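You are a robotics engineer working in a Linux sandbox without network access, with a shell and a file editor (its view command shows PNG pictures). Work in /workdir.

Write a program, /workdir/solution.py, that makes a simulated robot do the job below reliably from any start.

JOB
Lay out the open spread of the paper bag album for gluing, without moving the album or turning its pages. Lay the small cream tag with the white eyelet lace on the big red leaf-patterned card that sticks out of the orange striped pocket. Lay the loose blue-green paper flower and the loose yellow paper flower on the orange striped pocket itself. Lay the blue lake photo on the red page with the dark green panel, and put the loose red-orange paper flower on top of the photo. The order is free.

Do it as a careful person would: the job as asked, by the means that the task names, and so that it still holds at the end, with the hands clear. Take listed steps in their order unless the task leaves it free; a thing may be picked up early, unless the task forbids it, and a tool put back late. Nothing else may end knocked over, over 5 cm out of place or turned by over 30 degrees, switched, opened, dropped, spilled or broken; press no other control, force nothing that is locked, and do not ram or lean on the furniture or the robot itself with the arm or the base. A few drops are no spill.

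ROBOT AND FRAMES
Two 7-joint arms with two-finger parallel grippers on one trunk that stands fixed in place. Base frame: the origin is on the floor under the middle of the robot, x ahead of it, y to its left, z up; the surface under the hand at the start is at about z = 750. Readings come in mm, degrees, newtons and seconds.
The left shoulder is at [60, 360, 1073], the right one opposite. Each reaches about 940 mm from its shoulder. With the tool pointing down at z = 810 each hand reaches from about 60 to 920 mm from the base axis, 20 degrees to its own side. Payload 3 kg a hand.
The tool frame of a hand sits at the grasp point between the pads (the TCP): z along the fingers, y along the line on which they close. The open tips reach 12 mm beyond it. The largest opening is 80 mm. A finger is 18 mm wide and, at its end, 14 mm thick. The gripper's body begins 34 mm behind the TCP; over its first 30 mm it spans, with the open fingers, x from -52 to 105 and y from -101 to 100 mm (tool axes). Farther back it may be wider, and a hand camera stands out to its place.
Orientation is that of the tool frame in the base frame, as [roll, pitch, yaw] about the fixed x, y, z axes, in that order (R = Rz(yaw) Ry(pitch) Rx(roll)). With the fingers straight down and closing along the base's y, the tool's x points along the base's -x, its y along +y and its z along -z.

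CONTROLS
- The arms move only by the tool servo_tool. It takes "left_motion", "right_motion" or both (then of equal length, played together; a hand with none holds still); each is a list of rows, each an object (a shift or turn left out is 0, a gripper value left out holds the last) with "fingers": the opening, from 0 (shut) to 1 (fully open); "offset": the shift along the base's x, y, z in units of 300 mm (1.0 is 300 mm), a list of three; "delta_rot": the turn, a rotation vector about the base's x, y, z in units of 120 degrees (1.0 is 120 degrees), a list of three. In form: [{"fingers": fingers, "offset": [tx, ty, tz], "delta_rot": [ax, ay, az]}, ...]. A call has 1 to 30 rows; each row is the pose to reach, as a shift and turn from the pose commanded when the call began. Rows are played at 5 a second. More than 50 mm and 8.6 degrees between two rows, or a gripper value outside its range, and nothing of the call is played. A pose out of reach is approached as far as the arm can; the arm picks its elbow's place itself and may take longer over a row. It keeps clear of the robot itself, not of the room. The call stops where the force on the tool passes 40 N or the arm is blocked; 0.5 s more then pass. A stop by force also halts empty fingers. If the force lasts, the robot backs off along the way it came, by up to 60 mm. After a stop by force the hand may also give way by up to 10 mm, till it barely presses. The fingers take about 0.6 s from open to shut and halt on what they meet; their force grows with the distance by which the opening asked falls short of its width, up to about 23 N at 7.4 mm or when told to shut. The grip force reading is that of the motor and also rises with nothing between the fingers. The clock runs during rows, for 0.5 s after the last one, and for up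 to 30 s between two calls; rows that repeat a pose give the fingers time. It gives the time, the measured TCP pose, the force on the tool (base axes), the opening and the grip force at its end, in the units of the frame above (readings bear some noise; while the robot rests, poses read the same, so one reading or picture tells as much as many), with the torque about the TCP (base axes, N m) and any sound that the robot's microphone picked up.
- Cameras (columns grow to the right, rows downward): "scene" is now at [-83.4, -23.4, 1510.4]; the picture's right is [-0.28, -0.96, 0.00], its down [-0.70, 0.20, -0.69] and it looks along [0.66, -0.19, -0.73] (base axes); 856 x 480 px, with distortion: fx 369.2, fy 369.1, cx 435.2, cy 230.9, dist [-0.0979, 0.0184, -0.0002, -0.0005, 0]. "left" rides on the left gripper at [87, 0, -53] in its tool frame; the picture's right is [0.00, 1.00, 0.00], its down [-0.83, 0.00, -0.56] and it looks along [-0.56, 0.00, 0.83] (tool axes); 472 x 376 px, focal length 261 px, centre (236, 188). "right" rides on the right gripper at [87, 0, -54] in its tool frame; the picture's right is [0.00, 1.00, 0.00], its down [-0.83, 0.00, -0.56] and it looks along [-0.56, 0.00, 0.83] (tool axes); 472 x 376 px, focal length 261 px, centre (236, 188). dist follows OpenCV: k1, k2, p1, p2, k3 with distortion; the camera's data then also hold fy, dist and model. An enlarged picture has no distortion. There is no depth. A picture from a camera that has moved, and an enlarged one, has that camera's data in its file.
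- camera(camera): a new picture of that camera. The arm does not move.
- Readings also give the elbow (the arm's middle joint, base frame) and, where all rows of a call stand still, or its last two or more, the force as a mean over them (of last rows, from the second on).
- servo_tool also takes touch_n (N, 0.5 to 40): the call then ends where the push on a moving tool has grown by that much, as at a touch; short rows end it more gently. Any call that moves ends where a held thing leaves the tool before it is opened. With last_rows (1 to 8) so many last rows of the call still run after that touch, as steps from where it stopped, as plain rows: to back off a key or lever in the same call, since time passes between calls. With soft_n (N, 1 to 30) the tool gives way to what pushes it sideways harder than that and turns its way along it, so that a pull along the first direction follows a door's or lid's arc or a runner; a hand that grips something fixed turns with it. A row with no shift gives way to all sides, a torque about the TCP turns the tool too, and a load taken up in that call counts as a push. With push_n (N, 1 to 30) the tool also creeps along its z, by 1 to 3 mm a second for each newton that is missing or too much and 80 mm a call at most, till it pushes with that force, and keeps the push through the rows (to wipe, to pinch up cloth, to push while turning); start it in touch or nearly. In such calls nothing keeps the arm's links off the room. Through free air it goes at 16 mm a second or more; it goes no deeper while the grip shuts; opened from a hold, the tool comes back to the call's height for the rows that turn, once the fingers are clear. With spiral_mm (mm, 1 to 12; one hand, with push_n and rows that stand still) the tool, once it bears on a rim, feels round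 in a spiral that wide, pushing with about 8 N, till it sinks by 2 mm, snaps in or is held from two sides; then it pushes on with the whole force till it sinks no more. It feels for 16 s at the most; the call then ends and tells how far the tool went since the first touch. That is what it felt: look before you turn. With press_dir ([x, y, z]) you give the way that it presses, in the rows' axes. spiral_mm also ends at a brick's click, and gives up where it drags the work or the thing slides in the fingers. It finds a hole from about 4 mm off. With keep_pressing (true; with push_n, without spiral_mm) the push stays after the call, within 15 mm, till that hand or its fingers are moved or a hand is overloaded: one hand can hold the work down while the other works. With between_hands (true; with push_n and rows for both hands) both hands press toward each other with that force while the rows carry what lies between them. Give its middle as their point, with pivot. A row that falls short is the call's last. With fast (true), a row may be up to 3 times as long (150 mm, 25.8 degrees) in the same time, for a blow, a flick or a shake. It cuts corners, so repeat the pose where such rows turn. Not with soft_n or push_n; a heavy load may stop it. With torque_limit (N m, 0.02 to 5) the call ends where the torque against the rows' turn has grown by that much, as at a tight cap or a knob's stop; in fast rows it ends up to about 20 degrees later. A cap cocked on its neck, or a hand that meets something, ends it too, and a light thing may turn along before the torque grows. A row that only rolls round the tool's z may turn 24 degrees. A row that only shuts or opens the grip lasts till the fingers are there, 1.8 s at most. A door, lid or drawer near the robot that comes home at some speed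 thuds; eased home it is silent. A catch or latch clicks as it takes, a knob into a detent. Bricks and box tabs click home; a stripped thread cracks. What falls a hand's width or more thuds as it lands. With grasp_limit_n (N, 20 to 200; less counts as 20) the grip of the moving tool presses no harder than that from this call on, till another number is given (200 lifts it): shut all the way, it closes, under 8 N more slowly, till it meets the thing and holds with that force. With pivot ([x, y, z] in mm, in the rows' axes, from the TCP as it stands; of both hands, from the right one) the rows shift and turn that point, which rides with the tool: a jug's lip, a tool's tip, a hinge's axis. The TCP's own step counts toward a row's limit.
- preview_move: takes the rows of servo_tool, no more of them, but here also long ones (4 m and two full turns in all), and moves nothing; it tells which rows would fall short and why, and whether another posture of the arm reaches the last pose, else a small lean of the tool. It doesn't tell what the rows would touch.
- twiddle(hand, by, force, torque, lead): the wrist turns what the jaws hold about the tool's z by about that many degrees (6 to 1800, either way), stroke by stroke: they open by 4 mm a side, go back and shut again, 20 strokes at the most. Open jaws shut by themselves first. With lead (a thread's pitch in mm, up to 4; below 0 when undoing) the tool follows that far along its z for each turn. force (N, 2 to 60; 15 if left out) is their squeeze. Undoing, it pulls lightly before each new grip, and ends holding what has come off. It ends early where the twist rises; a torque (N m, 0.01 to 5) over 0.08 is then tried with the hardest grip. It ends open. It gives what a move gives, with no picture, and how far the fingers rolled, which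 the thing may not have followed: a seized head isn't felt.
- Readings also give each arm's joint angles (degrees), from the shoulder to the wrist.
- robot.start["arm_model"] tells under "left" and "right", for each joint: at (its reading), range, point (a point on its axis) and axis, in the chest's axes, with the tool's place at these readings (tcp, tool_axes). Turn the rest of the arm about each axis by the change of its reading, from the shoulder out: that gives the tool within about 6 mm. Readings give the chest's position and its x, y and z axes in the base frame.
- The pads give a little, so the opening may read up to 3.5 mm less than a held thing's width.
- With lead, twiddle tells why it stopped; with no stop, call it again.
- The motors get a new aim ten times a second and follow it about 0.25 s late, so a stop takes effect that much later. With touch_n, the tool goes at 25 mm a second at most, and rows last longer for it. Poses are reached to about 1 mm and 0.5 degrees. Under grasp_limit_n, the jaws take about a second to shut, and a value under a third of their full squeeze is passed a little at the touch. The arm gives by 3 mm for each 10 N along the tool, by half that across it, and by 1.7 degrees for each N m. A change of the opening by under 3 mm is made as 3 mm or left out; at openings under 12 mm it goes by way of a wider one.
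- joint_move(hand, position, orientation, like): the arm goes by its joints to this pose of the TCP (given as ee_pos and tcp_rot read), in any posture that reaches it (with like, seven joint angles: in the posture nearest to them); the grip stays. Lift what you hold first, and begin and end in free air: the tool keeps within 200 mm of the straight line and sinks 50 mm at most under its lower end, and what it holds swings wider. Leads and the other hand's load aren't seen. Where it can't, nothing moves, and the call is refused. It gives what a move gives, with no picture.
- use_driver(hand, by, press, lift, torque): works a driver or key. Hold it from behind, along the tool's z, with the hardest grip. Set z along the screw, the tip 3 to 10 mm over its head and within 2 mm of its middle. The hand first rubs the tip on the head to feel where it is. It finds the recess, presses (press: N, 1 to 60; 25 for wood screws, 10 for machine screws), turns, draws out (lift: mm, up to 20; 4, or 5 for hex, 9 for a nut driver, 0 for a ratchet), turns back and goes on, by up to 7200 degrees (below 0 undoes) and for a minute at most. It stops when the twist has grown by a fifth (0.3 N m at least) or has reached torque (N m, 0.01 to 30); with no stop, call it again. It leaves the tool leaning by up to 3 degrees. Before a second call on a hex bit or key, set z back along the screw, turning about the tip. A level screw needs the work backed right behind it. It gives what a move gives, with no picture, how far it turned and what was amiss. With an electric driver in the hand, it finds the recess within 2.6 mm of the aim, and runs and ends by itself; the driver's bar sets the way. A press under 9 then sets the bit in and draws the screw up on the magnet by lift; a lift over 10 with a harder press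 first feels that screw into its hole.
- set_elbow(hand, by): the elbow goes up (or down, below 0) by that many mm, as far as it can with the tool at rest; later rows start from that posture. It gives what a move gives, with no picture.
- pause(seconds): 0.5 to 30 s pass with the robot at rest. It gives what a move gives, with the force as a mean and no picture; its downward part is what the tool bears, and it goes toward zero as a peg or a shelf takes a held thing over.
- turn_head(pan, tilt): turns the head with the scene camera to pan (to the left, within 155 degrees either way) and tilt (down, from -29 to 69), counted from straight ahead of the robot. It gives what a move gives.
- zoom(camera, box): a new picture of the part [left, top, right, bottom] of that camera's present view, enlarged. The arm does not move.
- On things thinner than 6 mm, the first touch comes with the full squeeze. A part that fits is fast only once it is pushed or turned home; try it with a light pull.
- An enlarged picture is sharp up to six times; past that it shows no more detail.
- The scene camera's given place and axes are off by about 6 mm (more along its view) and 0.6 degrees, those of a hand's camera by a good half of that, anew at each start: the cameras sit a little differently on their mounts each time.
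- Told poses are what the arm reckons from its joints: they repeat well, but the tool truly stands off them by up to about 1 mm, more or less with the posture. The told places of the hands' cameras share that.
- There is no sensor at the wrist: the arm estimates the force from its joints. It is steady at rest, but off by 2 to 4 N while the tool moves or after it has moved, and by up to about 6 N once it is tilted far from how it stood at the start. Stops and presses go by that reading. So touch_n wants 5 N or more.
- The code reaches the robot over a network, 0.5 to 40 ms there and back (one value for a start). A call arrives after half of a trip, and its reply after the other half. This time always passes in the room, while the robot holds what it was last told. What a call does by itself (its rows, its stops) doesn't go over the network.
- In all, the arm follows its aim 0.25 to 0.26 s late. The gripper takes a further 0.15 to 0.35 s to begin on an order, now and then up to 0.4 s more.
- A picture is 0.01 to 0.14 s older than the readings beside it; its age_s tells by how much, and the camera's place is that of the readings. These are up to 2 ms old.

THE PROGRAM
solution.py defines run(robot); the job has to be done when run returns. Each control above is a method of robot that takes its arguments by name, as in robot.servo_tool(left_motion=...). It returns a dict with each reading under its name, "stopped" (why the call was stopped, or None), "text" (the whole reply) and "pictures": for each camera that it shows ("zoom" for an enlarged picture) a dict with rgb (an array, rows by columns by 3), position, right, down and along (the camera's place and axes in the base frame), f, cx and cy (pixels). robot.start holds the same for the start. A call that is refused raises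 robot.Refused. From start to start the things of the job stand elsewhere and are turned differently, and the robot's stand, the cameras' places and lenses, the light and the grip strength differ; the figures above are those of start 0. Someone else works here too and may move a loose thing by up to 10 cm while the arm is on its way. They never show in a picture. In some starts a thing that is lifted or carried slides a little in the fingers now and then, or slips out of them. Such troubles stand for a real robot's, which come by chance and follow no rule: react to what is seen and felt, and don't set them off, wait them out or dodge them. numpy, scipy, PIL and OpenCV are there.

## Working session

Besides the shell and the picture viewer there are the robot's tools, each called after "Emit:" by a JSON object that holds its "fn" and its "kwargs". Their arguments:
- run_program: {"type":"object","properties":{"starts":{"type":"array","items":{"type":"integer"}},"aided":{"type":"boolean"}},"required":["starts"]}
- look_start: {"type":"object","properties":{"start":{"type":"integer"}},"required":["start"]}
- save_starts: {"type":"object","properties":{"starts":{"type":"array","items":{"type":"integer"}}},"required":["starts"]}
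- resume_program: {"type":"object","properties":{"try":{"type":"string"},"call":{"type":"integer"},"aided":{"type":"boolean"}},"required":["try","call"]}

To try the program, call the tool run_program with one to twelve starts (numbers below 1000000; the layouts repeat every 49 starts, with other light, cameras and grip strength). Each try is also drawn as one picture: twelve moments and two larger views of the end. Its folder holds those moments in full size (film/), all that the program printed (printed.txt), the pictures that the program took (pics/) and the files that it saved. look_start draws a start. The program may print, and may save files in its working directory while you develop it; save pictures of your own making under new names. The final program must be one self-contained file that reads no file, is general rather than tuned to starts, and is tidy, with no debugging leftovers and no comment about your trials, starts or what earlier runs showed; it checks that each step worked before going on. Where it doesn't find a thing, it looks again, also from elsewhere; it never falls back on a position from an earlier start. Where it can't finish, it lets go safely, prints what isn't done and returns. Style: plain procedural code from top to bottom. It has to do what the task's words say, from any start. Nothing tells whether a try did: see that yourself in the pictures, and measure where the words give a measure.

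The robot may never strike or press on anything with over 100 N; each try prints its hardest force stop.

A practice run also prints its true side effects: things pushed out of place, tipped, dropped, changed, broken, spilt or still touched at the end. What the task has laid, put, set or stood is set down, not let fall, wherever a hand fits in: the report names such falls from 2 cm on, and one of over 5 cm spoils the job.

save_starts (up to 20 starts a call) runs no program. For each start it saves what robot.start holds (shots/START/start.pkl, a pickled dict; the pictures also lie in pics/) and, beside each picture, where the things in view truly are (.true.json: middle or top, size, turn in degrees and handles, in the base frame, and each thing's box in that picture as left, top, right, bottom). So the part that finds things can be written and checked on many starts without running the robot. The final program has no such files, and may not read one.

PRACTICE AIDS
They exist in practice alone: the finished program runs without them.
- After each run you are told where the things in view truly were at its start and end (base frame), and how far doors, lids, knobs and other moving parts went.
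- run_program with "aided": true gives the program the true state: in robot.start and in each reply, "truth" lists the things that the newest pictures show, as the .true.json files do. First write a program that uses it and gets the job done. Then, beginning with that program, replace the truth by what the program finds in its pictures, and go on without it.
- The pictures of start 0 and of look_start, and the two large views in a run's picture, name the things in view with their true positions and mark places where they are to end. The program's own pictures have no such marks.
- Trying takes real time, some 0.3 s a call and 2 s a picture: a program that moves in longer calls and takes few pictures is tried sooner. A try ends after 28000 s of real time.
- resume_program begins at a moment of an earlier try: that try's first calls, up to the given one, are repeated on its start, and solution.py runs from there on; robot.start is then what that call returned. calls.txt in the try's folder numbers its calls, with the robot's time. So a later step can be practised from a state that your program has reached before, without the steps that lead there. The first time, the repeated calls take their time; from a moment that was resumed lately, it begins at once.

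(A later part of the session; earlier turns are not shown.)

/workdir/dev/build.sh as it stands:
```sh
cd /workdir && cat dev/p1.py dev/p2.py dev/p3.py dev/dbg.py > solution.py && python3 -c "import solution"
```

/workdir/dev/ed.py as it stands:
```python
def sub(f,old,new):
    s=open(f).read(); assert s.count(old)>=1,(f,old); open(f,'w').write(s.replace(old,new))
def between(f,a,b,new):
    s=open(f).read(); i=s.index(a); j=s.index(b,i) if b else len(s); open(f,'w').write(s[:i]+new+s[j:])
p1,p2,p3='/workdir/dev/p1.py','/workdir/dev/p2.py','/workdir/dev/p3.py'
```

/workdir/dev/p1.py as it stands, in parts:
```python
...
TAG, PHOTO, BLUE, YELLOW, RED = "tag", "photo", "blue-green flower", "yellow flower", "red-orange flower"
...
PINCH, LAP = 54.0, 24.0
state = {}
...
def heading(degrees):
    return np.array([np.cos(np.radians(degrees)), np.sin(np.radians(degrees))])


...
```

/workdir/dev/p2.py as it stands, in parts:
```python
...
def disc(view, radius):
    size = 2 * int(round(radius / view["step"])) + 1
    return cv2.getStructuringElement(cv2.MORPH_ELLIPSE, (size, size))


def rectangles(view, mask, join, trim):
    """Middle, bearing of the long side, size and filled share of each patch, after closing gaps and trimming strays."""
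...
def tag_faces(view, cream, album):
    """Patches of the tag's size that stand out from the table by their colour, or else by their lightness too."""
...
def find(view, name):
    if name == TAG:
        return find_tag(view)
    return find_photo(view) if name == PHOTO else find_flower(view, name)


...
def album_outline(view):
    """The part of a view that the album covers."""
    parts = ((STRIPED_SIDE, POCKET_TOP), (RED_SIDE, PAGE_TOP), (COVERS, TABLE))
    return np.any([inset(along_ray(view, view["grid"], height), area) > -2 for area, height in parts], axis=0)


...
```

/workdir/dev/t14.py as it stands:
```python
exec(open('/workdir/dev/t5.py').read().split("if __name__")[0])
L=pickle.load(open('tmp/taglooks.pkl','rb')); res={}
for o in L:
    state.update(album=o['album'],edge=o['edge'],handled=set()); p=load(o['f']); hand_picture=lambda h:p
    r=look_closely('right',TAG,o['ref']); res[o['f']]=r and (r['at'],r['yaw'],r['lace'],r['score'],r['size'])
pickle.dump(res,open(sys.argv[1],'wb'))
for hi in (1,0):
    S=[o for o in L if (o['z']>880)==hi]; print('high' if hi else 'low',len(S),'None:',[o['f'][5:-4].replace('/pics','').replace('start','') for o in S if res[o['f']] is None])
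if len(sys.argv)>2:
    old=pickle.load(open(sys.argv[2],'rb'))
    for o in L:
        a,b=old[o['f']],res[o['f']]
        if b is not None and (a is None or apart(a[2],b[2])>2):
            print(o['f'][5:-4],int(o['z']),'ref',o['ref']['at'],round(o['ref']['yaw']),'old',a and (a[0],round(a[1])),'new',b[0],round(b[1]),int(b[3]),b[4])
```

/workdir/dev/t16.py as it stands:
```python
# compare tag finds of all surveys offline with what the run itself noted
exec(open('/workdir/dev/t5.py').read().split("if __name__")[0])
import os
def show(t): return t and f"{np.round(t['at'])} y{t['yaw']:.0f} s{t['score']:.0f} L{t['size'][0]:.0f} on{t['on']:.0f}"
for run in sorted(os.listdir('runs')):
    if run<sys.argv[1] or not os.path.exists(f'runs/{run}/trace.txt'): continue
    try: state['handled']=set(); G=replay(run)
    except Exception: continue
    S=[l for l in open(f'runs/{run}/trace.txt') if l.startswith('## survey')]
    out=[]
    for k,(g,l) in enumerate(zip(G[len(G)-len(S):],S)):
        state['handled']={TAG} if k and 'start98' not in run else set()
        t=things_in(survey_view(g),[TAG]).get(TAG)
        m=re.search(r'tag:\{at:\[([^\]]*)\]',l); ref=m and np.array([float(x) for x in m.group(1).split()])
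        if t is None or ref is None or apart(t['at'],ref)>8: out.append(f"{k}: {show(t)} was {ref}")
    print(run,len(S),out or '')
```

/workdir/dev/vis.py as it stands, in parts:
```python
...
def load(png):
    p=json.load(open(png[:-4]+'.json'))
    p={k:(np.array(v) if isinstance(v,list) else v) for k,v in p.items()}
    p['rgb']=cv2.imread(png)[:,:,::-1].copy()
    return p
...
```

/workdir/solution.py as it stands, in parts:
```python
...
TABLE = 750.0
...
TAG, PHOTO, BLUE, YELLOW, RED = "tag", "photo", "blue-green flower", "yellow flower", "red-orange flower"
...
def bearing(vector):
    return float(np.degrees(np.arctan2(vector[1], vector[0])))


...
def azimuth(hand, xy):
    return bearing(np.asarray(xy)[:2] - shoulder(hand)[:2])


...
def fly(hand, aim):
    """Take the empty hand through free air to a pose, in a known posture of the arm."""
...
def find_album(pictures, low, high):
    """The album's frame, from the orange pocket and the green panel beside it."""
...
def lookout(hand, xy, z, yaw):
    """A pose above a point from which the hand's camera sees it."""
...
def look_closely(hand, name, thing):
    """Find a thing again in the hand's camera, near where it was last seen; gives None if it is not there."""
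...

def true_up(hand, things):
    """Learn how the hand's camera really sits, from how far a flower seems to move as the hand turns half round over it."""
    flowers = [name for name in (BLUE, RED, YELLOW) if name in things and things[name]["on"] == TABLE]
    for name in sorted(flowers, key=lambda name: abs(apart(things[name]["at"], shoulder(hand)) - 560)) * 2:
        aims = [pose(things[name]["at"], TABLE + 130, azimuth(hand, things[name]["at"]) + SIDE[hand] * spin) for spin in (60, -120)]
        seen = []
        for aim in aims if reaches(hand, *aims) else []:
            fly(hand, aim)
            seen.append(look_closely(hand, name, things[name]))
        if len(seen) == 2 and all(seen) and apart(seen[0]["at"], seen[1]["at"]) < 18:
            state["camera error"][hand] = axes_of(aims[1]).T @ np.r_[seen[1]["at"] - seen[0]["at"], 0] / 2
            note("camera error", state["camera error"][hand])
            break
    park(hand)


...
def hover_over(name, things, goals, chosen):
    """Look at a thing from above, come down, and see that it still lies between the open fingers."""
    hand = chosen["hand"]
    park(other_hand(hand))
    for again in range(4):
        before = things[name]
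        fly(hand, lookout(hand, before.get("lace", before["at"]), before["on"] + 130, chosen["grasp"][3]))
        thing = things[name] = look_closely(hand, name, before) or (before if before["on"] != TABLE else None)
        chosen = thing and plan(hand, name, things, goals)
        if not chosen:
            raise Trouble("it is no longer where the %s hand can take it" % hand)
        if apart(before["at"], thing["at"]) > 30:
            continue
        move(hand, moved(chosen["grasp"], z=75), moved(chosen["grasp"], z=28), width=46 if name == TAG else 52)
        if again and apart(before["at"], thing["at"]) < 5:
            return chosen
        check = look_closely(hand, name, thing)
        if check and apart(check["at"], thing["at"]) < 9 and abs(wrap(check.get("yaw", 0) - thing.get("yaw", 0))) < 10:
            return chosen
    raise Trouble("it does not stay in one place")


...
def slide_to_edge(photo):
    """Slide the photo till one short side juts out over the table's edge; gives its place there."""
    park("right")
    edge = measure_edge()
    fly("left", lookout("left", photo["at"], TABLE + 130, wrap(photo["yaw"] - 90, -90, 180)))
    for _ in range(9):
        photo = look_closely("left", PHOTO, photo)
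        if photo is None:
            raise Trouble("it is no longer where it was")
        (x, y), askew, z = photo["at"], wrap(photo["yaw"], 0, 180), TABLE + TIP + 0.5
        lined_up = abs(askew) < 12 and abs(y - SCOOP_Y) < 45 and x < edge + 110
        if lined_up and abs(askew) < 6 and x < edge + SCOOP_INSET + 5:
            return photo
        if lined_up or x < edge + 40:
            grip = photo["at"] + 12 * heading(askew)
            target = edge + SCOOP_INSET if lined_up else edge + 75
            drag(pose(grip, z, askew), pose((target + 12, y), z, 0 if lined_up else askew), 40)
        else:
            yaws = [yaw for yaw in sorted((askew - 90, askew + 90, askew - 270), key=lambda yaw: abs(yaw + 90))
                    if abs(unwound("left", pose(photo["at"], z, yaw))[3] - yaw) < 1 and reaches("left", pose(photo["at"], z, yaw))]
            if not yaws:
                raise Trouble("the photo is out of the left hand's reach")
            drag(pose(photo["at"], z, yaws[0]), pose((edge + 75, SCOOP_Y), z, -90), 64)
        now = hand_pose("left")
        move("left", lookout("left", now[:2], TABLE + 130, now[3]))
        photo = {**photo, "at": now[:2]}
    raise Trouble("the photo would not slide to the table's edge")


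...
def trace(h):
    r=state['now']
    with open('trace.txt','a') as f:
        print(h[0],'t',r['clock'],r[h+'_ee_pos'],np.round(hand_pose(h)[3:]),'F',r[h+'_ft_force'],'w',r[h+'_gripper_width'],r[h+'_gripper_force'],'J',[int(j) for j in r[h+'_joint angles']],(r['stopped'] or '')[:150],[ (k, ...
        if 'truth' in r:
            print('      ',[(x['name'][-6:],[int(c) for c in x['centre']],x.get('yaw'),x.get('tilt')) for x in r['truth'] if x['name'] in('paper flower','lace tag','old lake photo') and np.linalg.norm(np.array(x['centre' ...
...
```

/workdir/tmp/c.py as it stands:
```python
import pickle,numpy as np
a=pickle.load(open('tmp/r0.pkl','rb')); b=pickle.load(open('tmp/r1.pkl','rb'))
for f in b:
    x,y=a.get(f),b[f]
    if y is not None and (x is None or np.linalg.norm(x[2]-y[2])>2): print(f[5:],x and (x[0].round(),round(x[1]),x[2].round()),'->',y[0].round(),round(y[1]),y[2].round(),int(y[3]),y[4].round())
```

```bash
cd /workdir && cat > tmp/e.py <<'E'
exec(open('dev/ed.py').read())
between(p2,'def tag_faces(view, cream, album):','def find(view, name):','''def laced_patches(view, face, lace):
    """Each patch of the tag's size, both ways round, with the amount of lace at its near end."""
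    found = []
    for patch in rectangles(view, face, 4, 15):
        length, width = patch["size"]
        if not (53 < length < 84 and 35 < width < 48 and patch["filled"] > 0.7 and patch["at"][0] > state["edge"]):
            continue
        for yaw in (patch["yaw"], patch["yaw"] + 180):
            middle = patch["at"] + heading(yaw) * (length / 2 - 38)
            back, side = (middle - view["grid"]) @ heading(yaw), (view["grid"] - middle) @ heading(yaw + 90)
            end = (back > 43) & (back < 68) & (np.abs(side) < 30)
            aside = (lace * side)[end].sum() / (lace[end].sum() + 1)
            found.append({"at": middle, "yaw": yaw, "score": lace[end].sum(), "size": patch["size"],
                          "lace": middle - PINCH * heading(yaw) + aside * heading(yaw + 90)})
    return found


def find_tag(view):
    """The cream patch of the tag's size with the most lace at one end; its yaw points from the lace to the tag.

    Pleats tell it from other tags at first; handling may flatten them, so they are not asked for once it is known.
    Where its colour alone does not set it off from the table, its lightness is counted too.
    """
    step, album = view["step"], album_outline(view)
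    light = cv2.GaussianBlur(view["light"], (0, 0), 1.2 / step)
    cream = cv2.GaussianBlur(view["red"] - view["blue"], (0, 0), 1.2 / step) + 0.15 * light
    pale = view["open"] & (view["light"] > np.where(album, -0.35, -0.7)) & (cream < 0.5)
    ripple = np.abs(view["light"] - cv2.GaussianBlur(view["light"], (0, 0), 2.5 / step))
    rippled = (cv2.GaussianBlur(ripple, (0, 0), 2.5 / step) > 0.025) & (cream < 0.12)
    lace = np.where(album, cream < 0.44, rippled) & view["open"]
    pleats = cv2.morphologyEx(lace.astype(np.uint8), cv2.MORPH_CLOSE, disc(view, 2))
    pleats = np.where(album, lace, cv2.morphologyEx(pleats, cv2.MORPH_OPEN, disc(view, 7)) > 0)
    lace = (pleats + np.where(album, 1, 0.15) * lace) * step ** 2
    for share, contrast in ((0, 0.125), (0.5, 0.14), (0.5, 0.085)):
        raised = cv2.morphologyEx(cream + share * light, cv2.MORPH_TOPHAT, disc(view, 28)) > contrast
        face = np.where(album, cream > -0.1, raised & ((cream > -0.02) | (share == 0))) & pale
        best = max(laced_patches(view, face, lace), key=lambda one: one["score"], default=None)
        if best and (best["score"] >= 400 or (TAG in state["handled"] and share == 0)):
            return best
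    return None


''')
E
python3 tmp/e.py; python3 dev/t14.py tmp/r1.pkl; python3 tmp/c.py; time python3 dev/t16.py 020 | grep "\["
```

```text
high 59 None: []
low 44 None: ['020_10/032_right', '024_24/033_right', '027_19/033_right']
018_start5/pics/019_right.png None -> [ 440. -390.] 96 [ 441. -444.] 1137 [66. 44.]
020_start5/pics/032_right.png None -> [ 438. -391.] 96 [ 438. -445.] 1057 [66. 45.]
020_start7/pics/032_right.png None -> [ 469. -438.] -39 [ 425. -406.] 1260 [55. 39.]
024_start26/pics/033_right.png None -> [ 452. -344.] 173 [ 506. -348.] 1117 [58. 40.]
024_start28/pics/033_right.png None -> [ 666. -249.] -45 [ 637. -202.] 1007 [66. 38.]
025_start52/pics/033_right.png None -> [ 441. -274.] -45 [ 404. -235.] 1108 [55. 40.]
025_start71/pics/033_right.png None -> [506. -87.] 198 [552. -57.] 586 [72. 39.]
026_start6/pics/034_right.png None -> [455. -71.] -73 [433. -21.] 1400 [72. 40.]
028_start98/pics/030_right.png None -> [ 597. -428.] 0 [ 543. -427.] 1006 [58. 40.]
028_start98/pics/038_right.png None -> [ 598. -428.] 0 [ 544. -428.] 999 [59. 40.]
025_start61 7 ['1: None was None', '2: None was None', '3: [712.  23.] y103 s402 L71 on750 was None', '4: [716.  28.] y-90 s2108 L54 on750 was None', '5: None was None', '6: None was None']
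025_start71 8 ['2: [ 836. -107.] y7 s0 L70 on785 was None', '3: [ 689. -476.] y-90 s0 L56 on750 was None', '4: [ 689. -482.] y-90 s0 L63 on750 was None', '5: [ 837. -106.] y9 s0 L71 on785 was None', '6: [ 833. -104.] y4 s0 L73 on785 was None', '7: [ 833. -104.] y4 s0 L73 on785 was None']
025_start78 7 ['1: None was None', '2: None was None', '3: None was None', '4: None was None', '5: None was None', '6: None was None']
028_start98 11 ['10: [ 599. -417.] y0 s983 L57 on750 was None']
real	2m40.717s
user	2m27.515s
sys	0m17.554s
```

```bash
cd /workdir && for r in 025_start61 025_start71 025_start78; do cat runs/$r/printed.txt; tail -22 runs/$r/solution.py | head -22 | grep -c drop; grep "ce tag" runs/$r/trace.txt | tail -2; done; cat dev/drop.py; cat dev/t11.py
```

```text
tag: forced drop at 0.82
photo: forced drop at 0.91
Not done: tag
2
       [('flower', [846, -23, 790], -86.0, 0), ('ce tag', [848, -130, 787], -73.0, 179), ('flower', [797, -46, 790], 122.0, 0)]
       [('flower', [846, -23, 790], -86.0, 0), ('ce tag', [848, -130, 787], -73.0, 179), ('flower', [797, -46, 790], 122.0, 0)]
tag: forced drop at 0.72
tag: it slipped out of the fingers
photo: forced drop at 0.56
Not done: tag
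2
       [('flower', [826, -13, 790], 67.0, 0), ('ce tag', [836, -105, 791], -163.0, 8), ('flower', [778, -33, 790], -112.0, 0)]
       [('flower', [826, -13, 790], 67.0, 0), ('ce tag', [836, -105, 791], -163.0, 8), ('flower', [778, -33, 790], -112.0, 0)]
tag: forced drop at 0.88
photo: forced drop at 0.92
Not done: tag
2
       [('ce tag', [810, -62, 854], -167.0, 84)]
       [('ce tag', [767, -109, 782], -131.0, 12)]

_servo = servo
def servo(hand, aims, widths=None, **options):
    name = state.get("holding", (None, None))[1]
    done = state.setdefault("dropped", set())
    if name in (TAG, PHOTO) and name not in done and apart(aims[0], aims[-1]) > 150 and (name == TAG or abs(aims[-1][3] + 90) > 30):
        done.add(name)
        rng = np.random.default_rng(int(abs(state["album"]["panel"].sum()) * 1000) + len(name))
        frac = rng.uniform(0.5, 1.0)
        _servo(hand, aims[:int(frac * len(aims))], None, **options)
        note("DROP", {name: frac})
        set_fingers(hand, 30)
        state["now"] = state["robot"].pause(seconds=1); trace(hand)
        state["fell"].add(state.pop("holding")[1])
        raise Trouble("forced drop at %.2f" % frac)
    return _servo(hand, aims, widths, **options)
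exec(open('/workdir/dev/t5.py').read().split("if __name__")[0])
ims=[]
for run,k,c in eval(sys.argv[1]):
    G=replay(run); v=survey_view(G[k]); S=crop(v,c,85)
    print(run,{n:(t['at'],t['on']) for n,t in things_in(v,[TAG]).items()})
    p=G[k][2]; cols,rows=project({**p,'position':np.array(p['position'])+state['scene shift']},np.dstack([v['grid'][S],np.full(v['grid'][S].shape[:2],752.)]))
    rgb=cv2.remap(p['rgb'],cols.astype(np.float32),rows.astype(np.float32),cv2.INTER_LINEAR)
    ims.append(cv2.resize(np.hstack([rgb,vis(v['light'][S],150),vis((v['red']-v['blue']+.15*v['light'])[S],300),vis((v['open']*1.0+album_outline(v)*0.5-1)[S],100)])[::-1,::-1].copy(),None,fx=2,fy=2))
w=min(i.shape[1] for i in ims); cv2.imwrite('tmp/s.png',np.vstack([i[:,:w] for i in ims])[...,::-1])
```

```bash
cd /workdir && cat > tmp/e.py <<'E'
exec(open('dev/ed.py').read())
sub(p2,'''def true_up(hand, things):''','''def look_around(hand, name, thing):
    """Look closely from where the hand is, and for a thing on the table then from higher up and from other sides."""
    found = look_closely(hand, name, thing)
    for height, spin in ((180, 50), (150, -50)):
        if found is None and thing["on"] == TABLE:
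            fly(hand, lookout(hand, thing["at"], TABLE + height, azimuth(hand, thing["at"]) + spin))
            found = look_closely(hand, name, thing)
    return found


def true_up(hand, things):''')
sub(p3,'things[name] = look_closely(hand, name, before)','things[name] = look_around(hand, name, before)')
sub(p3,'''        photo = look_closely("left", PHOTO, photo)
        if photo is None''','''        photo = look_around("left", PHOTO, photo)
        if photo is None''')
E
python3 tmp/e.py; sh dev/build.sh; python3 -c "import ast;ast.parse(open('solution.py').read())"; cat > tmp/a.py <<'E'
exec(open('/workdir/dev/t5.py').read().split("if __name__")[0])
import os
for run in sorted(os.listdir('runs')):
    if run<'023': continue
    fs=sorted(glob.glob(f'runs/{run}/pics/*zoom*.png'))[:3]; state.pop('edge',None)
    r=find_album([load(f) for f in fs],(450,-550),(1080,550))
    line=[l for l in open(f'runs/{run}/trace.txt') if l.startswith('## place')][0]
    A=[np.array([float(x) for x in m.split()]) for m in re.findall(r'\[([^\]]*)\]',line)]
    d=r and (A[0]+A[3]-r['middle']-r['panel'])/2-A[4][:2]
    if r is None or np.abs(d).max()>0.7 or abs(bearing(r['along'])-24)>1.5: print(run,r and (d,bearing(r['along'])))
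E
python3 tmp/a.py
```

```text
024_start25 (array([0.2, 1.3]), 23.198591232299805)
028_start98 (array([ -7.3, -17.7]), 21.801410675048828)
```

Emit:
{"fn": "run_program", "kwargs": {"starts": [98,110,111,112,113,114,115,116], "aided": true}}

```text
start 98: the program ran to its end; ended at 295 s after 179 calls; force stops 1, the hardest at 40 N; side effects: none; picture: runs/029_start98/film.png
truly, at the start (base frame, mm): paper flower middle [489.0, 13.0, 752.0], turned -59.0 degrees; striped album page middle [810.0, -83.0, 782.0], turned to -0.0 degrees (shut 0.0, open 180.0); lace tag middle [601.0, -426.0, 751.0], turned 179.0 degrees; floral pull-out card middle [854.0, -161.0, 784.0], turned -66.0 degrees; old lake photo middle [595.0, 125.0, 750.0], turned 76.0 degrees; red album page middle [744.0, 63.0, 766.0], turned to 180.5 degrees (shut 0.0, open 180.0); paper flower middle [427.0, -152.0, 752.0], turned 84.0 degrees; paper flower middle [508.0, -178.0, 752.0], turned 166.0 degrees; eyelet lace middle [547.0, -427.0, 754.0], its own corners [[574.0, -413.0, 759.0], [523.0, -409.0, 754.0], [519.0, -439.0, 755.0], [574.0, -443.0, 757.0]], 72% lying open; journal card middle [735.0, 80.0, 766.0], turned 114.0 degrees; album cover middle [742.0, 63.0, 756.0], turned to 180.5 degrees (shut 0.0, open 180.0); album tie middle [743.0, 181.0, 752.0]; rubber stamp middle [675.0, -525.0, 764.0], turned -84.0 degrees; album tie middle [762.0, 174.0, 752.0]; album tie middle [759.0, -207.0, 753.0]; album tie middle [778.0, -230.0, 753.0]
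truly, at the end (base frame, mm): paper flower middle [826.0, -63.0, 790.0], turned -91.0 degrees; striped album page middle [810.0, -82.0, 782.0], turned to -0.0 degrees (shut 0.0, open 180.0); lace tag middle [839.0, -148.0, 786.0], turned -160.0 degrees; floral pull-out card middle [853.0, -161.0, 784.0], turned -66.0 degrees; old lake photo middle [735.0, 53.0, 769.0], turned -66.0 degrees; red album page middle [744.0, 63.0, 766.0], turned to 180.5 degrees (shut 0.0, open 180.0); paper flower middle [780.0, -83.0, 790.0], turned 90.0 degrees; paper flower middle [733.0, 53.0, 772.0], turned 175.0 degrees; colored pencil middle [485.0, 684.0, 753.0], turned -117.0 degrees; colored pencil middle [498.0, 751.0, 753.0], turned -103.0 degrees; rubber stamp middle [675.0, -525.0, 764.0], turned -84.0 degrees; colored pencil middle [505.0, 795.0, 753.0], turned -97.0 degrees; torn blotted tag middle [678.0, 565.0, 750.0], turned -76.0 degrees; chipboard tag middle [685.0, 430.0, 750.0], turned -2.0 degrees; embosser crank middle [698.0, -790.0, 867.0], turned to 0.0 degrees (shut 0.0, open 1800.0); rubber stamp middle [735.0, -522.0, 764.0], turned -95.0 degrees
truly, parts that move: striped album page turns from 0 (shut) to 180 (open) degrees: -0 at the start, -0 to -0 on the way, -0 at the end; red album page turns from 0 (shut) to 180 (open) degrees: 180.5 at the start, 180.5 to 180.5 on the way, 180.5 at the end; album cover turns from 0 (shut) to 180 (open) degrees: 180.5 at the start, 180.5 to 180.5 on the way, 180.5 at the end; embosser crank turns from 0 (shut) to 1800 (open) degrees: 0 at the start, 0 to 0 on the way, 0 at the end; olive album page turns from 0 (shut) to 180 (open) degrees: -0 at the start, -0 to -0 on the way, -0 at the end; brown album page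 turns from 0 (shut) to 180 (open) degrees: -0 at the start, -0 to -0 on the way, -0 at the end
tag: it is no longer where the right hand can take it
tag: the fingers did not catch it
All five things lie in their places.

start 110: the program ran to its end; ended at 255 s after 141 calls; force stops 0; side effects: none; picture: runs/029_start110/film.png
truly, at the start (base frame, mm): paper flower middle [642.0, 26.0, 752.0], turned -66.0 degrees; striped album page middle [860.0, -33.0, 782.0], turned to -0.0 degrees (shut 0.0, open 180.0); lace tag middle [510.0, -10.0, 751.0], turned 169.0 degrees; floral pull-out card middle [904.0, -112.0, 784.0], turned -66.0 degrees; old lake photo middle [556.0, 457.0, 750.0], turned 23.0 degrees; red album page middle [794.0, 113.0, 766.0], turned to 180.5 degrees (shut 0.0, open 180.0); paper flower middle [495.0, -332.0, 752.0], turned 102.0 degrees; paper flower middle [607.0, 133.0, 752.0], turned -107.0 degrees; chipboard card middle [745.0, 345.0, 750.0], turned -87.0 degrees; eyelet lace middle [456.0, -2.0, 754.0], its own corners [[485.0, 7.0, 759.0], [436.0, 19.0, 754.0], [426.0, -9.0, 755.0], [480.0, -23.0, 757.0]], 72% lying open; album tie middle [793.0, 231.0, 752.0]; chipboard tag middle [735.0, 480.0, 750.0], turned -2.0 degrees; album tie middle [812.0, 223.0, 752.0]; chipboard card middle [840.0, 350.0, 750.0], turned -94.0 degrees; journal card middle [785.0, 129.0, 766.0], turned 114.0 degrees; album cover middle [792.0, 113.0, 756.0], turned to 180.5 degrees (shut 0.0, open 180.0)
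truly, at the end (base frame, mm): paper flower middle [847.0, -23.0, 790.0], turned -76.0 degrees; striped album page middle [860.0, -33.0, 782.0], turned to -0.0 degrees (shut 0.0, open 180.0); lace tag middle [870.0, -105.0, 786.0], turned -165.0 degrees; floral pull-out card middle [904.0, -112.0, 784.0], turned -66.0 degrees; old lake photo middle [789.0, 109.0, 769.0], turned -67.0 degrees; red album page middle [794.0, 113.0, 766.0], turned to 180.5 degrees (shut 0.0, open 180.0); paper flower middle [799.0, -44.0, 790.0], turned 122.0 degrees; paper flower middle [789.0, 108.0, 772.0], turned -86.0 degrees; colored pencil middle [535.0, 734.0, 753.0], turned -117.0 degrees; colored pencil middle [548.0, 801.0, 753.0], turned -103.0 degrees; rubber stamp middle [725.0, -475.0, 764.0], turned -84.0 degrees; embosser crank middle [747.0, -740.0, 867.0], turned to 0.0 degrees (shut 0.0, open 1800.0); torn blotted tag middle [728.0, 615.0, 750.0], turned -76.0 degrees; chipboard offcut middle [542.0, -848.0, 752.0], turned -42.0 degrees; colored pencil middle [556.0, 844.0, 753.0], turned -97.0 degrees; chipboard offcut middle [540.0, -850.0, 750.0], turned -78.0 degrees
truly, parts that move: striped album page turns from 0 (shut) to 180 (open) degrees: -0 at the start, -0 to -0 on the way, -0 at the end; red album page turns from 0 (shut) to 180 (open) degrees: 180.5 at the start, 180.5 to 180.5 on the way, 180.5 at the end; album cover turns from 0 (shut) to 180 (open) degrees: 180.5 at the start, 179.6 to 180.5 on the way, 180.5 at the end; embosser crank turns from 0 (shut) to 1800 (open) degrees: 0 at the start, 0 to 0 on the way, 0 at the end; olive album page turns from 0 (shut) to 180 (open) degrees: -0 at the start, -0 to -0 on the way, -0 at the end; brown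 album page turns from 0 (shut) to 180 (open) degrees: -0 at the start, -0 to -0 on the way, -0 at the end
All five things lie in their places.

start 111: the program ran to its end; ended at 238 s after 139 calls; force stops 0; side effects: none; picture: runs/029_start111/film.png
truly, at the start (base frame, mm): paper flower middle [617.0, 158.0, 752.0], turned -132.0 degrees; striped album page middle [810.0, -33.0, 782.0], turned to -0.0 degrees (shut 0.0, open 180.0); lace tag middle [434.0, -259.0, 751.0], turned 159.0 degrees; floral pull-out card middle [854.0, -111.0, 784.0], turned -66.0 degrees; old lake photo middle [538.0, 134.0, 750.0], turned -94.0 degrees; red album page middle [744.0, 113.0, 766.0], turned to 180.5 degrees (shut 0.0, open 180.0); paper flower middle [518.0, -245.0, 752.0], turned -36.0 degrees; paper flower middle [482.0, -156.0, 752.0], turned 20.0 degrees; journal card middle [735.0, 130.0, 766.0], turned 114.0 degrees; rubber stamp middle [675.0, -475.0, 764.0], turned -84.0 degrees; album cover middle [742.0, 113.0, 756.0], turned to 180.5 degrees (shut 0.0, open 180.0); album tie middle [759.0, -157.0, 753.0]; album tie middle [778.0, -180.0, 753.0]; rubber stamp middle [735.0, -472.0, 764.0], turned -95.0 degrees; album tie middle [743.0, 231.0, 752.0]; album tie middle [762.0, 224.0, 752.0]
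truly, at the end (base frame, mm): paper flower middle [827.0, -13.0, 790.0], turned -119.0 degrees; striped album page middle [810.0, -32.0, 782.0], turned to -0.0 degrees (shut 0.0, open 180.0); lace tag middle [839.0, -103.0, 785.0], turned -165.0 degrees; floral pull-out card middle [854.0, -111.0, 784.0], turned -66.0 degrees; old lake photo middle [738.0, 105.0, 769.0], turned 113.0 degrees; red album page middle [744.0, 113.0, 766.0], turned to 180.5 degrees (shut 0.0, open 180.0); paper flower middle [776.0, -35.0, 790.0], turned -26.0 degrees; paper flower middle [740.0, 103.0, 772.0], turned 69.0 degrees; colored pencil middle [485.0, 734.0, 753.0], turned -117.0 degrees; rubber stamp middle [675.0, -475.0, 764.0], turned -84.0 degrees; colored pencil middle [498.0, 801.0, 753.0], turned -103.0 degrees; embosser crank middle [698.0, -740.0, 867.0], turned to 0.0 degrees (shut 0.0, open 1800.0); torn blotted tag middle [678.0, 615.0, 750.0], turned -76.0 degrees; chipboard tag middle [685.0, 480.0, 750.0], turned -2.0 degrees; colored pencil middle [505.0, 845.0, 753.0], turned -97.0 degrees; chipboard offcut middle [492.0, -848.0, 752.0], turned -42.0 degrees
truly, parts that move: striped album page turns from 0 (shut) to 180 (open) degrees: -0 at the start, -0 to 0.1 on the way, -0 at the end; red album page turns from 0 (shut) to 180 (open) degrees: 180.5 at the start, 180.5 to 180.5 on the way, 180.5 at the end; album cover turns from 0 (shut) to 180 (open) degrees: 180.5 at the start, 180.5 to 180.5 on the way, 180.5 at the end; embosser crank turns from 0 (shut) to 1800 (open) degrees: 0 at the start, 0 to 0 on the way, 0 at the end; olive album page turns from 0 (shut) to 180 (open) degrees: -0 at the start, -0 to 0.1 on the way, -0 at the end; brown album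 page turns from 0 (shut) to 180 (open) degrees: -0 at the start, -0 to 0.1 on the way, -0 at the end
All five things lie in their places.

start 112: the program ran to its end; ended at 254 s after 144 calls; force stops 0; side effects: none; picture: runs/029_start112/film.png
truly, at the start (base frame, mm): paper flower middle [657.0, 326.0, 752.0], turned 165.0 degrees; striped album page middle [860.0, 17.0, 782.0], turned to -0.0 degrees (shut 0.0, open 180.0); lace tag middle [572.0, -279.0, 751.0], turned -1.0 degrees; floral pull-out card middle [904.0, -62.0, 784.0], turned -66.0 degrees; old lake photo middle [461.0, 289.0, 750.0], turned -71.0 degrees; red album page middle [794.0, 163.0, 766.0], turned to 180.5 degrees (shut 0.0, open 180.0); paper flower middle [571.0, -78.0, 752.0], turned 100.0 degrees; paper flower middle [664.0, -9.0, 752.0], turned -78.0 degrees; eyelet lace middle [626.0, -277.0, 754.0], its own corners [[599.0, -291.0, 759.0], [650.0, -295.0, 754.0], [654.0, -265.0, 755.0], [598.0, -261.0, 757.0]], 72% lying open; album tie middle [809.0, -107.0, 753.0]; album tie middle [828.0, -130.0, 753.0]; journal card middle [785.0, 179.0, 766.0], turned 114.0 degrees; album cover middle [792.0, 163.0, 756.0], turned to 180.5 degrees (shut 0.0, open 180.0); grid craft mat middle [859.0, -129.0, 751.0], turned -90.0 degrees; album tie middle [793.0, 281.0, 752.0]; chipboard card middle [745.0, 395.0, 750.0], turned -87.0 degrees
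truly, at the end (base frame, mm): paper flower middle [846.0, 25.0, 790.0], turned 167.0 degrees; striped album page middle [860.0, 17.0, 782.0], turned to -0.0 degrees (shut 0.0, open 180.0); lace tag middle [865.0, -43.0, 786.0], turned -156.0 degrees; floral pull-out card middle [904.0, -62.0, 784.0], turned -66.0 degrees; old lake photo middle [788.0, 156.0, 769.0], turned -66.0 degrees; red album page middle [794.0, 163.0, 766.0], turned to 180.5 degrees (shut 0.0, open 180.0); paper flower middle [798.0, 5.0, 790.0], turned 97.0 degrees; paper flower middle [789.0, 156.0, 772.0], turned -48.0 degrees; colored pencil middle [535.0, 784.0, 753.0], turned -117.0 degrees; chipboard offcut middle [542.0, -798.0, 752.0], turned -42.0 degrees; chipboard offcut middle [540.0, -800.0, 750.0], turned -78.0 degrees; embosser crank middle [747.0, -690.0, 867.0], turned to 0.0 degrees (shut 0.0, open 1800.0); chipboard offcut middle [552.0, -808.0, 751.0], turned -112.0 degrees; rubber stamp middle [725.0, -425.0, 764.0], turned -84.0 degrees; chipboard tag middle [735.0, 530.0, 750.0], turned -2.0 degrees; colored pencil middle [548.0, 851.0, 753.0], turned -103.0 degrees
truly, parts that move: striped album page turns from 0 (shut) to 180 (open) degrees: -0 at the start, -0 to -0 on the way, -0 at the end; red album page turns from 0 (shut) to 180 (open) degrees: 180.5 at the start, 180.5 to 180.5 on the way, 180.5 at the end; album cover turns from 0 (shut) to 180 (open) degrees: 180.5 at the start, 179.6 to 180.5 on the way, 180.5 at the end; olive album page turns from 0 (shut) to 180 (open) degrees: -0 at the start, -0 to -0 on the way, -0 at the end; brown album page turns from 0 (shut) to 180 (open) degrees: -0 at the start, -0 to -0 on the way, -0 at the end; embosser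 crank turns from 0 (shut) to 1800 (open) degrees: 0 at the start, 0 to 0 on the way, 0 at the end
All five things lie in their places.

start 113: the program ran to its end; ended at 249 s after 139 calls; force stops 0; side effects: none; picture: runs/029_start113/film.png
truly, at the start (base frame, mm): paper flower middle [446.0, 5.0, 752.0], turned 134.0 degrees; striped album page middle [860.0, -33.0, 782.0], turned to -0.0 degrees (shut 0.0, open 180.0); lace tag middle [497.0, -146.0, 751.0], turned 62.0 degrees; floral pull-out card middle [904.0, -111.0, 784.0], turned -66.0 degrees; old lake photo middle [588.0, 250.0, 750.0], turned 56.0 degrees; red album page middle [794.0, 113.0, 766.0], turned to 180.5 degrees (shut 0.0, open 180.0); paper flower middle [643.0, -140.0, 752.0], turned 129.0 degrees; paper flower middle [630.0, -250.0, 752.0], turned 105.0 degrees; eyelet lace middle [520.0, -98.0, 754.0], its own corners [[520.0, -128.0, 759.0], [547.0, -85.0, 754.0], [523.0, -67.0, 755.0], [493.0, -115.0, 757.0]], 72% lying open; chipboard card middle [745.0, 345.0, 750.0], turned -87.0 degrees; album tie middle [793.0, 231.0, 752.0]; journal card middle [785.0, 130.0, 766.0], turned 114.0 degrees; album tie middle [812.0, 224.0, 752.0]; album cover middle [792.0, 113.0, 756.0], turned to 180.5 degrees (shut 0.0, open 180.0); chipboard tag middle [735.0, 480.0, 750.0], turned -2.0 degrees; rubber stamp middle [725.0, -475.0, 764.0], turned -84.0 degrees
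truly, at the end (base frame, mm): paper flower middle [847.0, -25.0, 790.0], turned 113.0 degrees; striped album page middle [860.0, -33.0, 782.0], turned to -0.0 degrees (shut 0.0, open 180.0); lace tag middle [872.0, -113.0, 785.0], turned -169.0 degrees; floral pull-out card middle [904.0, -111.0, 784.0], turned -66.0 degrees; old lake photo middle [790.0, 111.0, 769.0], turned -67.0 degrees; red album page middle [794.0, 113.0, 766.0], turned to 180.5 degrees (shut 0.0, open 180.0); paper flower middle [799.0, -45.0, 790.0], turned 131.0 degrees; paper flower middle [789.0, 109.0, 772.0], turned 127.0 degrees; colored pencil middle [535.0, 734.0, 753.0], turned -117.0 degrees; colored pencil middle [548.0, 801.0, 753.0], turned -103.0 degrees; rubber stamp middle [725.0, -475.0, 764.0], turned -84.0 degrees; embosser crank middle [748.0, -740.0, 867.0], turned to 0.0 degrees (shut 0.0, open 1800.0); torn blotted tag middle [728.0, 615.0, 750.0], turned -76.0 degrees; chipboard offcut middle [542.0, -848.0, 752.0], turned -42.0 degrees; colored pencil middle [555.0, 845.0, 753.0], turned -97.0 degrees; chipboard offcut middle [540.0, -850.0, 750.0], turned -78.0 degrees
truly, parts that move: striped album page turns from 0 (shut) to 180 (open) degrees: -0 at the start, -0 to -0 on the way, -0 at the end; red album page turns from 0 (shut) to 180 (open) degrees: 180.5 at the start, 180.5 to 180.5 on the way, 180.5 at the end; album cover turns from 0 (shut) to 180 (open) degrees: 180.5 at the start, 179.9 to 180.5 on the way, 180.5 at the end; embosser crank turns from 0 (shut) to 1800 (open) degrees: 0 at the start, 0 to 0 on the way, 0 at the end; olive album page turns from 0 (shut) to 180 (open) degrees: -0 at the start, -0 to -0 on the way, -0 at the end; brown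 album page turns from 0 (shut) to 180 (open) degrees: -0 at the start, -0 to -0 on the way, -0 at the end
All five things lie in their places.

start 114: the program ran to its end; ended at 262 s after 147 calls; force stops 0; side effects: none; picture: runs/029_start114/film.png
truly, at the start (base frame, mm): paper flower middle [478.0, -81.0, 752.0], turned -16.0 degrees; striped album page middle [860.0, 17.0, 782.0], turned to -0.0 degrees (shut 0.0, open 180.0); lace tag middle [456.0, -281.0, 751.0], turned -89.0 degrees; floral pull-out card middle [904.0, -62.0, 784.0], turned -66.0 degrees; old lake photo middle [497.0, 515.0, 750.0], turned 40.0 degrees; red album page middle [794.0, 163.0, 766.0], turned to 180.5 degrees (shut 0.0, open 180.0); paper flower middle [571.0, -160.0, 752.0], turned -103.0 degrees; paper flower middle [569.0, -66.0, 752.0], turned 178.0 degrees; eyelet lace middle [459.0, -335.0, 754.0], its own corners [[445.0, -309.0, 759.0], [443.0, -359.0, 754.0], [473.0, -363.0, 755.0], [475.0, -307.0, 757.0]], 72% lying open; chipboard card middle [745.0, 395.0, 750.0], turned -87.0 degrees; journal card middle [785.0, 179.0, 766.0], turned 114.0 degrees; rubber stamp middle [725.0, -425.0, 764.0], turned -84.0 degrees; album tie middle [793.0, 281.0, 752.0]; album cover middle [792.0, 163.0, 756.0], turned to 180.5 degrees (shut 0.0, open 180.0); album tie middle [812.0, 273.0, 752.0]; rubber stamp middle [785.0, -422.0, 764.0], turned -95.0 degrees
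truly, at the end (base frame, mm): paper flower middle [849.0, 26.0, 790.0], turned 30.0 degrees; striped album page middle [860.0, 17.0, 782.0], turned to -0.0 degrees (shut 0.0, open 180.0); lace tag middle [870.0, -46.0, 786.0], turned -166.0 degrees; floral pull-out card middle [904.0, -62.0, 784.0], turned -66.0 degrees; old lake photo middle [787.0, 156.0, 769.0], turned -65.0 degrees; red album page middle [794.0, 163.0, 766.0], turned to 180.5 degrees (shut 0.0, open 180.0); paper flower middle [802.0, 6.0, 790.0], turned -92.0 degrees; paper flower middle [785.0, 155.0, 772.0], turned -143.0 degrees; colored pencil middle [535.0, 784.0, 753.0], turned -117.0 degrees; chipboard offcut middle [542.0, -798.0, 752.0], turned -42.0 degrees; chipboard offcut middle [540.0, -800.0, 750.0], turned -78.0 degrees; embosser crank middle [747.0, -690.0, 867.0], turned to 0.0 degrees (shut 0.0, open 1800.0); chipboard offcut middle [552.0, -808.0, 751.0], turned -112.0 degrees; rubber stamp middle [725.0, -425.0, 764.0], turned -84.0 degrees; chipboard tag middle [735.0, 530.0, 750.0], turned -2.0 degrees; colored pencil middle [548.0, 851.0, 753.0], turned -103.0 degrees
truly, parts that move: striped album page turns from 0 (shut) to 180 (open) degrees: -0 at the start, -0 to -0 on the way, -0 at the end; red album page turns from 0 (shut) to 180 (open) degrees: 180.5 at the start, 180.5 to 180.5 on the way, 180.5 at the end; album cover turns from 0 (shut) to 180 (open) degrees: 180.5 at the start, 180 to 180.5 on the way, 180.5 at the end; embosser crank turns from 0 (shut) to 1800 (open) degrees: 0 at the start, 0 to 0 on the way, 0 at the end; olive album page turns from 0 (shut) to 180 (open) degrees: -0 at the start, -0 to -0 on the way, -0 at the end; brown album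 page turns from 0 (shut) to 180 (open) degrees: -0 at the start, -0 to -0 on the way, -0 at the end
All five things lie in their places.

start 115: the program ran to its end; ended at 250 s after 141 calls; force stops 0; side effects: none; picture: runs/029_start115/film.png
truly, at the start (base frame, mm): paper flower middle [448.0, 184.0, 752.0], turned -150.0 degrees; striped album page middle [810.0, -33.0, 782.0], turned to -0.0 degrees (shut 0.0, open 180.0); lace tag middle [566.0, -312.0, 751.0], turned -143.0 degrees; floral pull-out card middle [854.0, -112.0, 784.0], turned -66.0 degrees; old lake photo middle [447.0, 438.0, 750.0], turned 106.0 degrees; red album page middle [744.0, 113.0, 766.0], turned to 180.5 degrees (shut 0.0, open 180.0); paper flower middle [408.0, -312.0, 752.0], turned -29.0 degrees; paper flower middle [490.0, -136.0, 752.0], turned 50.0 degrees; eyelet lace middle [524.0, -346.0, 754.0], its own corners [[537.0, -319.0, 759.0], [495.0, -347.0, 754.0], [509.0, -373.0, 755.0], [556.0, -342.0, 757.0]], 72% lying open; album tie middle [759.0, -157.0, 753.0]; album tie middle [778.0, -180.0, 753.0]; chipboard card middle [695.0, 345.0, 750.0], turned -87.0 degrees; grid craft mat middle [809.0, -179.0, 751.0], turned -90.0 degrees; album tie middle [743.0, 231.0, 752.0]; album tie middle [762.0, 223.0, 752.0]; journal card middle [735.0, 129.0, 766.0], turned 114.0 degrees
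truly, at the end (base frame, mm): paper flower middle [824.0, -13.0, 790.0], turned -180.0 degrees; striped album page middle [810.0, -33.0, 782.0], turned to -0.0 degrees (shut 0.0, open 180.0); lace tag middle [836.0, -105.0, 786.0], turned -163.0 degrees; floral pull-out card middle [854.0, -111.0, 784.0], turned -66.0 degrees; old lake photo middle [739.0, 108.0, 769.0], turned 112.0 degrees; red album page middle [744.0, 113.0, 766.0], turned to 180.5 degrees (shut 0.0, open 180.0); paper flower middle [775.0, -34.0, 790.0], turned -11.0 degrees; paper flower middle [738.0, 109.0, 772.0], turned 97.0 degrees; colored pencil middle [485.0, 734.0, 753.0], turned -117.0 degrees; rubber stamp middle [675.0, -475.0, 764.0], turned -84.0 degrees; colored pencil middle [498.0, 801.0, 753.0], turned -103.0 degrees; embosser crank middle [697.0, -740.0, 867.0], turned to 0.0 degrees (shut 0.0, open 1800.0); torn blotted tag middle [678.0, 615.0, 750.0], turned -76.0 degrees; chipboard tag middle [685.0, 480.0, 750.0], turned -2.0 degrees; chipboard offcut middle [492.0, -848.0, 752.0], turned -42.0 degrees; colored pencil middle [506.0, 844.0, 753.0], turned -97.0 degrees
truly, parts that move: striped album page turns from 0 (shut) to 180 (open) degrees: -0 at the start, -0 to -0 on the way, -0 at the end; red album page turns from 0 (shut) to 180 (open) degrees: 180.5 at the start, 180.5 to 180.5 on the way, 180.5 at the end; olive album page turns from 0 (shut) to 180 (open) degrees: -0 at the start, -0 to -0 on the way, -0 at the end; embosser crank turns from 0 (shut) to 1800 (open) degrees: 0 at the start, 0 to 0 on the way, 0 at the end; album cover turns from 0 (shut) to 180 (open) degrees: 180.5 at the start, 180.2 to 180.5 on the way, 180.5 at the end; brown album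 page turns from 0 (shut) to 180 (open) degrees: -0 at the start, -0 to -0 on the way, -0 at the end
All five things lie in their places.

start 116: the program ran to its end; ended at 380 s after 266 calls; force stops 0; side effects: none; picture: runs/029_start116/film.png
truly, at the start (base frame, mm): paper flower middle [428.0, -17.0, 752.0], turned -28.0 degrees; striped album page middle [810.0, -33.0, 782.0], turned to -0.0 degrees (shut 0.0, open 180.0); lace tag middle [497.0, -485.0, 751.0], turned 139.0 degrees; floral pull-out card middle [854.0, -112.0, 784.0], turned -66.0 degrees; old lake photo middle [414.0, 279.0, 750.0], turned -156.0 degrees; red album page middle [744.0, 113.0, 766.0], turned to 180.5 degrees (shut 0.0, open 180.0); paper flower middle [557.0, -219.0, 752.0], turned 107.0 degrees; paper flower middle [624.0, 162.0, 752.0], turned 23.0 degrees; journal card middle [735.0, 129.0, 766.0], turned 114.0 degrees; album cover middle [742.0, 113.0, 756.0], turned to 180.5 degrees (shut 0.0, open 180.0); album tie middle [743.0, 231.0, 752.0]; album tie middle [762.0, 223.0, 752.0]; chipboard card middle [695.0, 345.0, 750.0], turned -87.0 degrees; eyelet lace middle [456.0, -451.0, 754.0], its own corners [[485.0, -458.0, 759.0], [449.0, -422.0, 754.0], [426.0, -442.0, 755.0], [466.0, -481.0, 757.0]], 72% lying open; rubber stamp middle [675.0, -475.0, 764.0], turned -84.0 degrees; olive album page middle [807.0, -33.0, 773.0], turned to -0.0 degrees (shut 0.0, open 180.0)
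truly, at the end (base frame, mm): paper flower middle [825.0, -12.0, 790.0], turned -46.0 degrees; striped album page middle [810.0, -33.0, 782.0], turned to -0.0 degrees (shut 0.0, open 180.0); lace tag middle [835.0, -94.0, 786.0], turned -159.0 degrees; floral pull-out card middle [854.0, -111.0, 784.0], turned -66.0 degrees; old lake photo middle [738.0, 109.0, 769.0], turned 113.0 degrees; red album page middle [744.0, 113.0, 766.0], turned to 180.5 degrees (shut 0.0, open 180.0); paper flower middle [779.0, -33.0, 790.0], turned 116.0 degrees; paper flower middle [740.0, 112.0, 772.0], turned 40.0 degrees; colored pencil middle [485.0, 734.0, 753.0], turned -117.0 degrees; rubber stamp middle [675.0, -475.0, 764.0], turned -84.0 degrees; colored pencil middle [498.0, 801.0, 753.0], turned -103.0 degrees; embosser crank middle [697.0, -740.0, 867.0], turned to 0.0 degrees (shut 0.0, open 1800.0); torn blotted tag middle [678.0, 615.0, 750.0], turned -76.0 degrees; chipboard tag middle [685.0, 480.0, 750.0], turned -2.0 degrees; chipboard offcut middle [492.0, -848.0, 752.0], turned -42.0 degrees; colored pencil middle [506.0, 844.0, 753.0], turned -97.0 degrees
truly, parts that move: striped album page turns from 0 (shut) to 180 (open) degrees: -0 at the start, -0 to -0 on the way, -0 at the end; red album page turns from 0 (shut) to 180 (open) degrees: 180.5 at the start, 180.5 to 180.5 on the way, 180.5 at the end; album cover turns from 0 (shut) to 180 (open) degrees: 180.5 at the start, 179.7 to 180.5 on the way, 180.5 at the end; olive album page turns from 0 (shut) to 180 (open) degrees: -0 at the start, -0 to -0 on the way, -0 at the end; embosser crank turns from 0 (shut) to 1800 (open) degrees: 0 at the start, 0 to 0 on the way, 0 at the end; brown album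 page turns from 0 (shut) to 180 (open) degrees: -0 at the start, -0 to -0 on the way, -0 at the end; top drawer pedestal drawer slides from 0 (shut) to 455 (open) mm: 0 at the start, 0 to 0 on the way, 0 at the end; embosser pressure plate turns from 0 (shut) to 105 (open) degrees: -0 at the start, -0 to -0 on the way, -0 at the end
tag: the right hand fell short of its aim
tag: it is no longer where the right hand can take it
tag: the right hand fell short of its aim
tag: it does not stay in one place
tag: it does not stay in one place
tag: it is no longer where the right hand can take it
tag: it is no longer where the right hand can take it
tag: it is no longer where the right hand can take it
tag: it is no longer where the right hand can take it
Not done: tag
```

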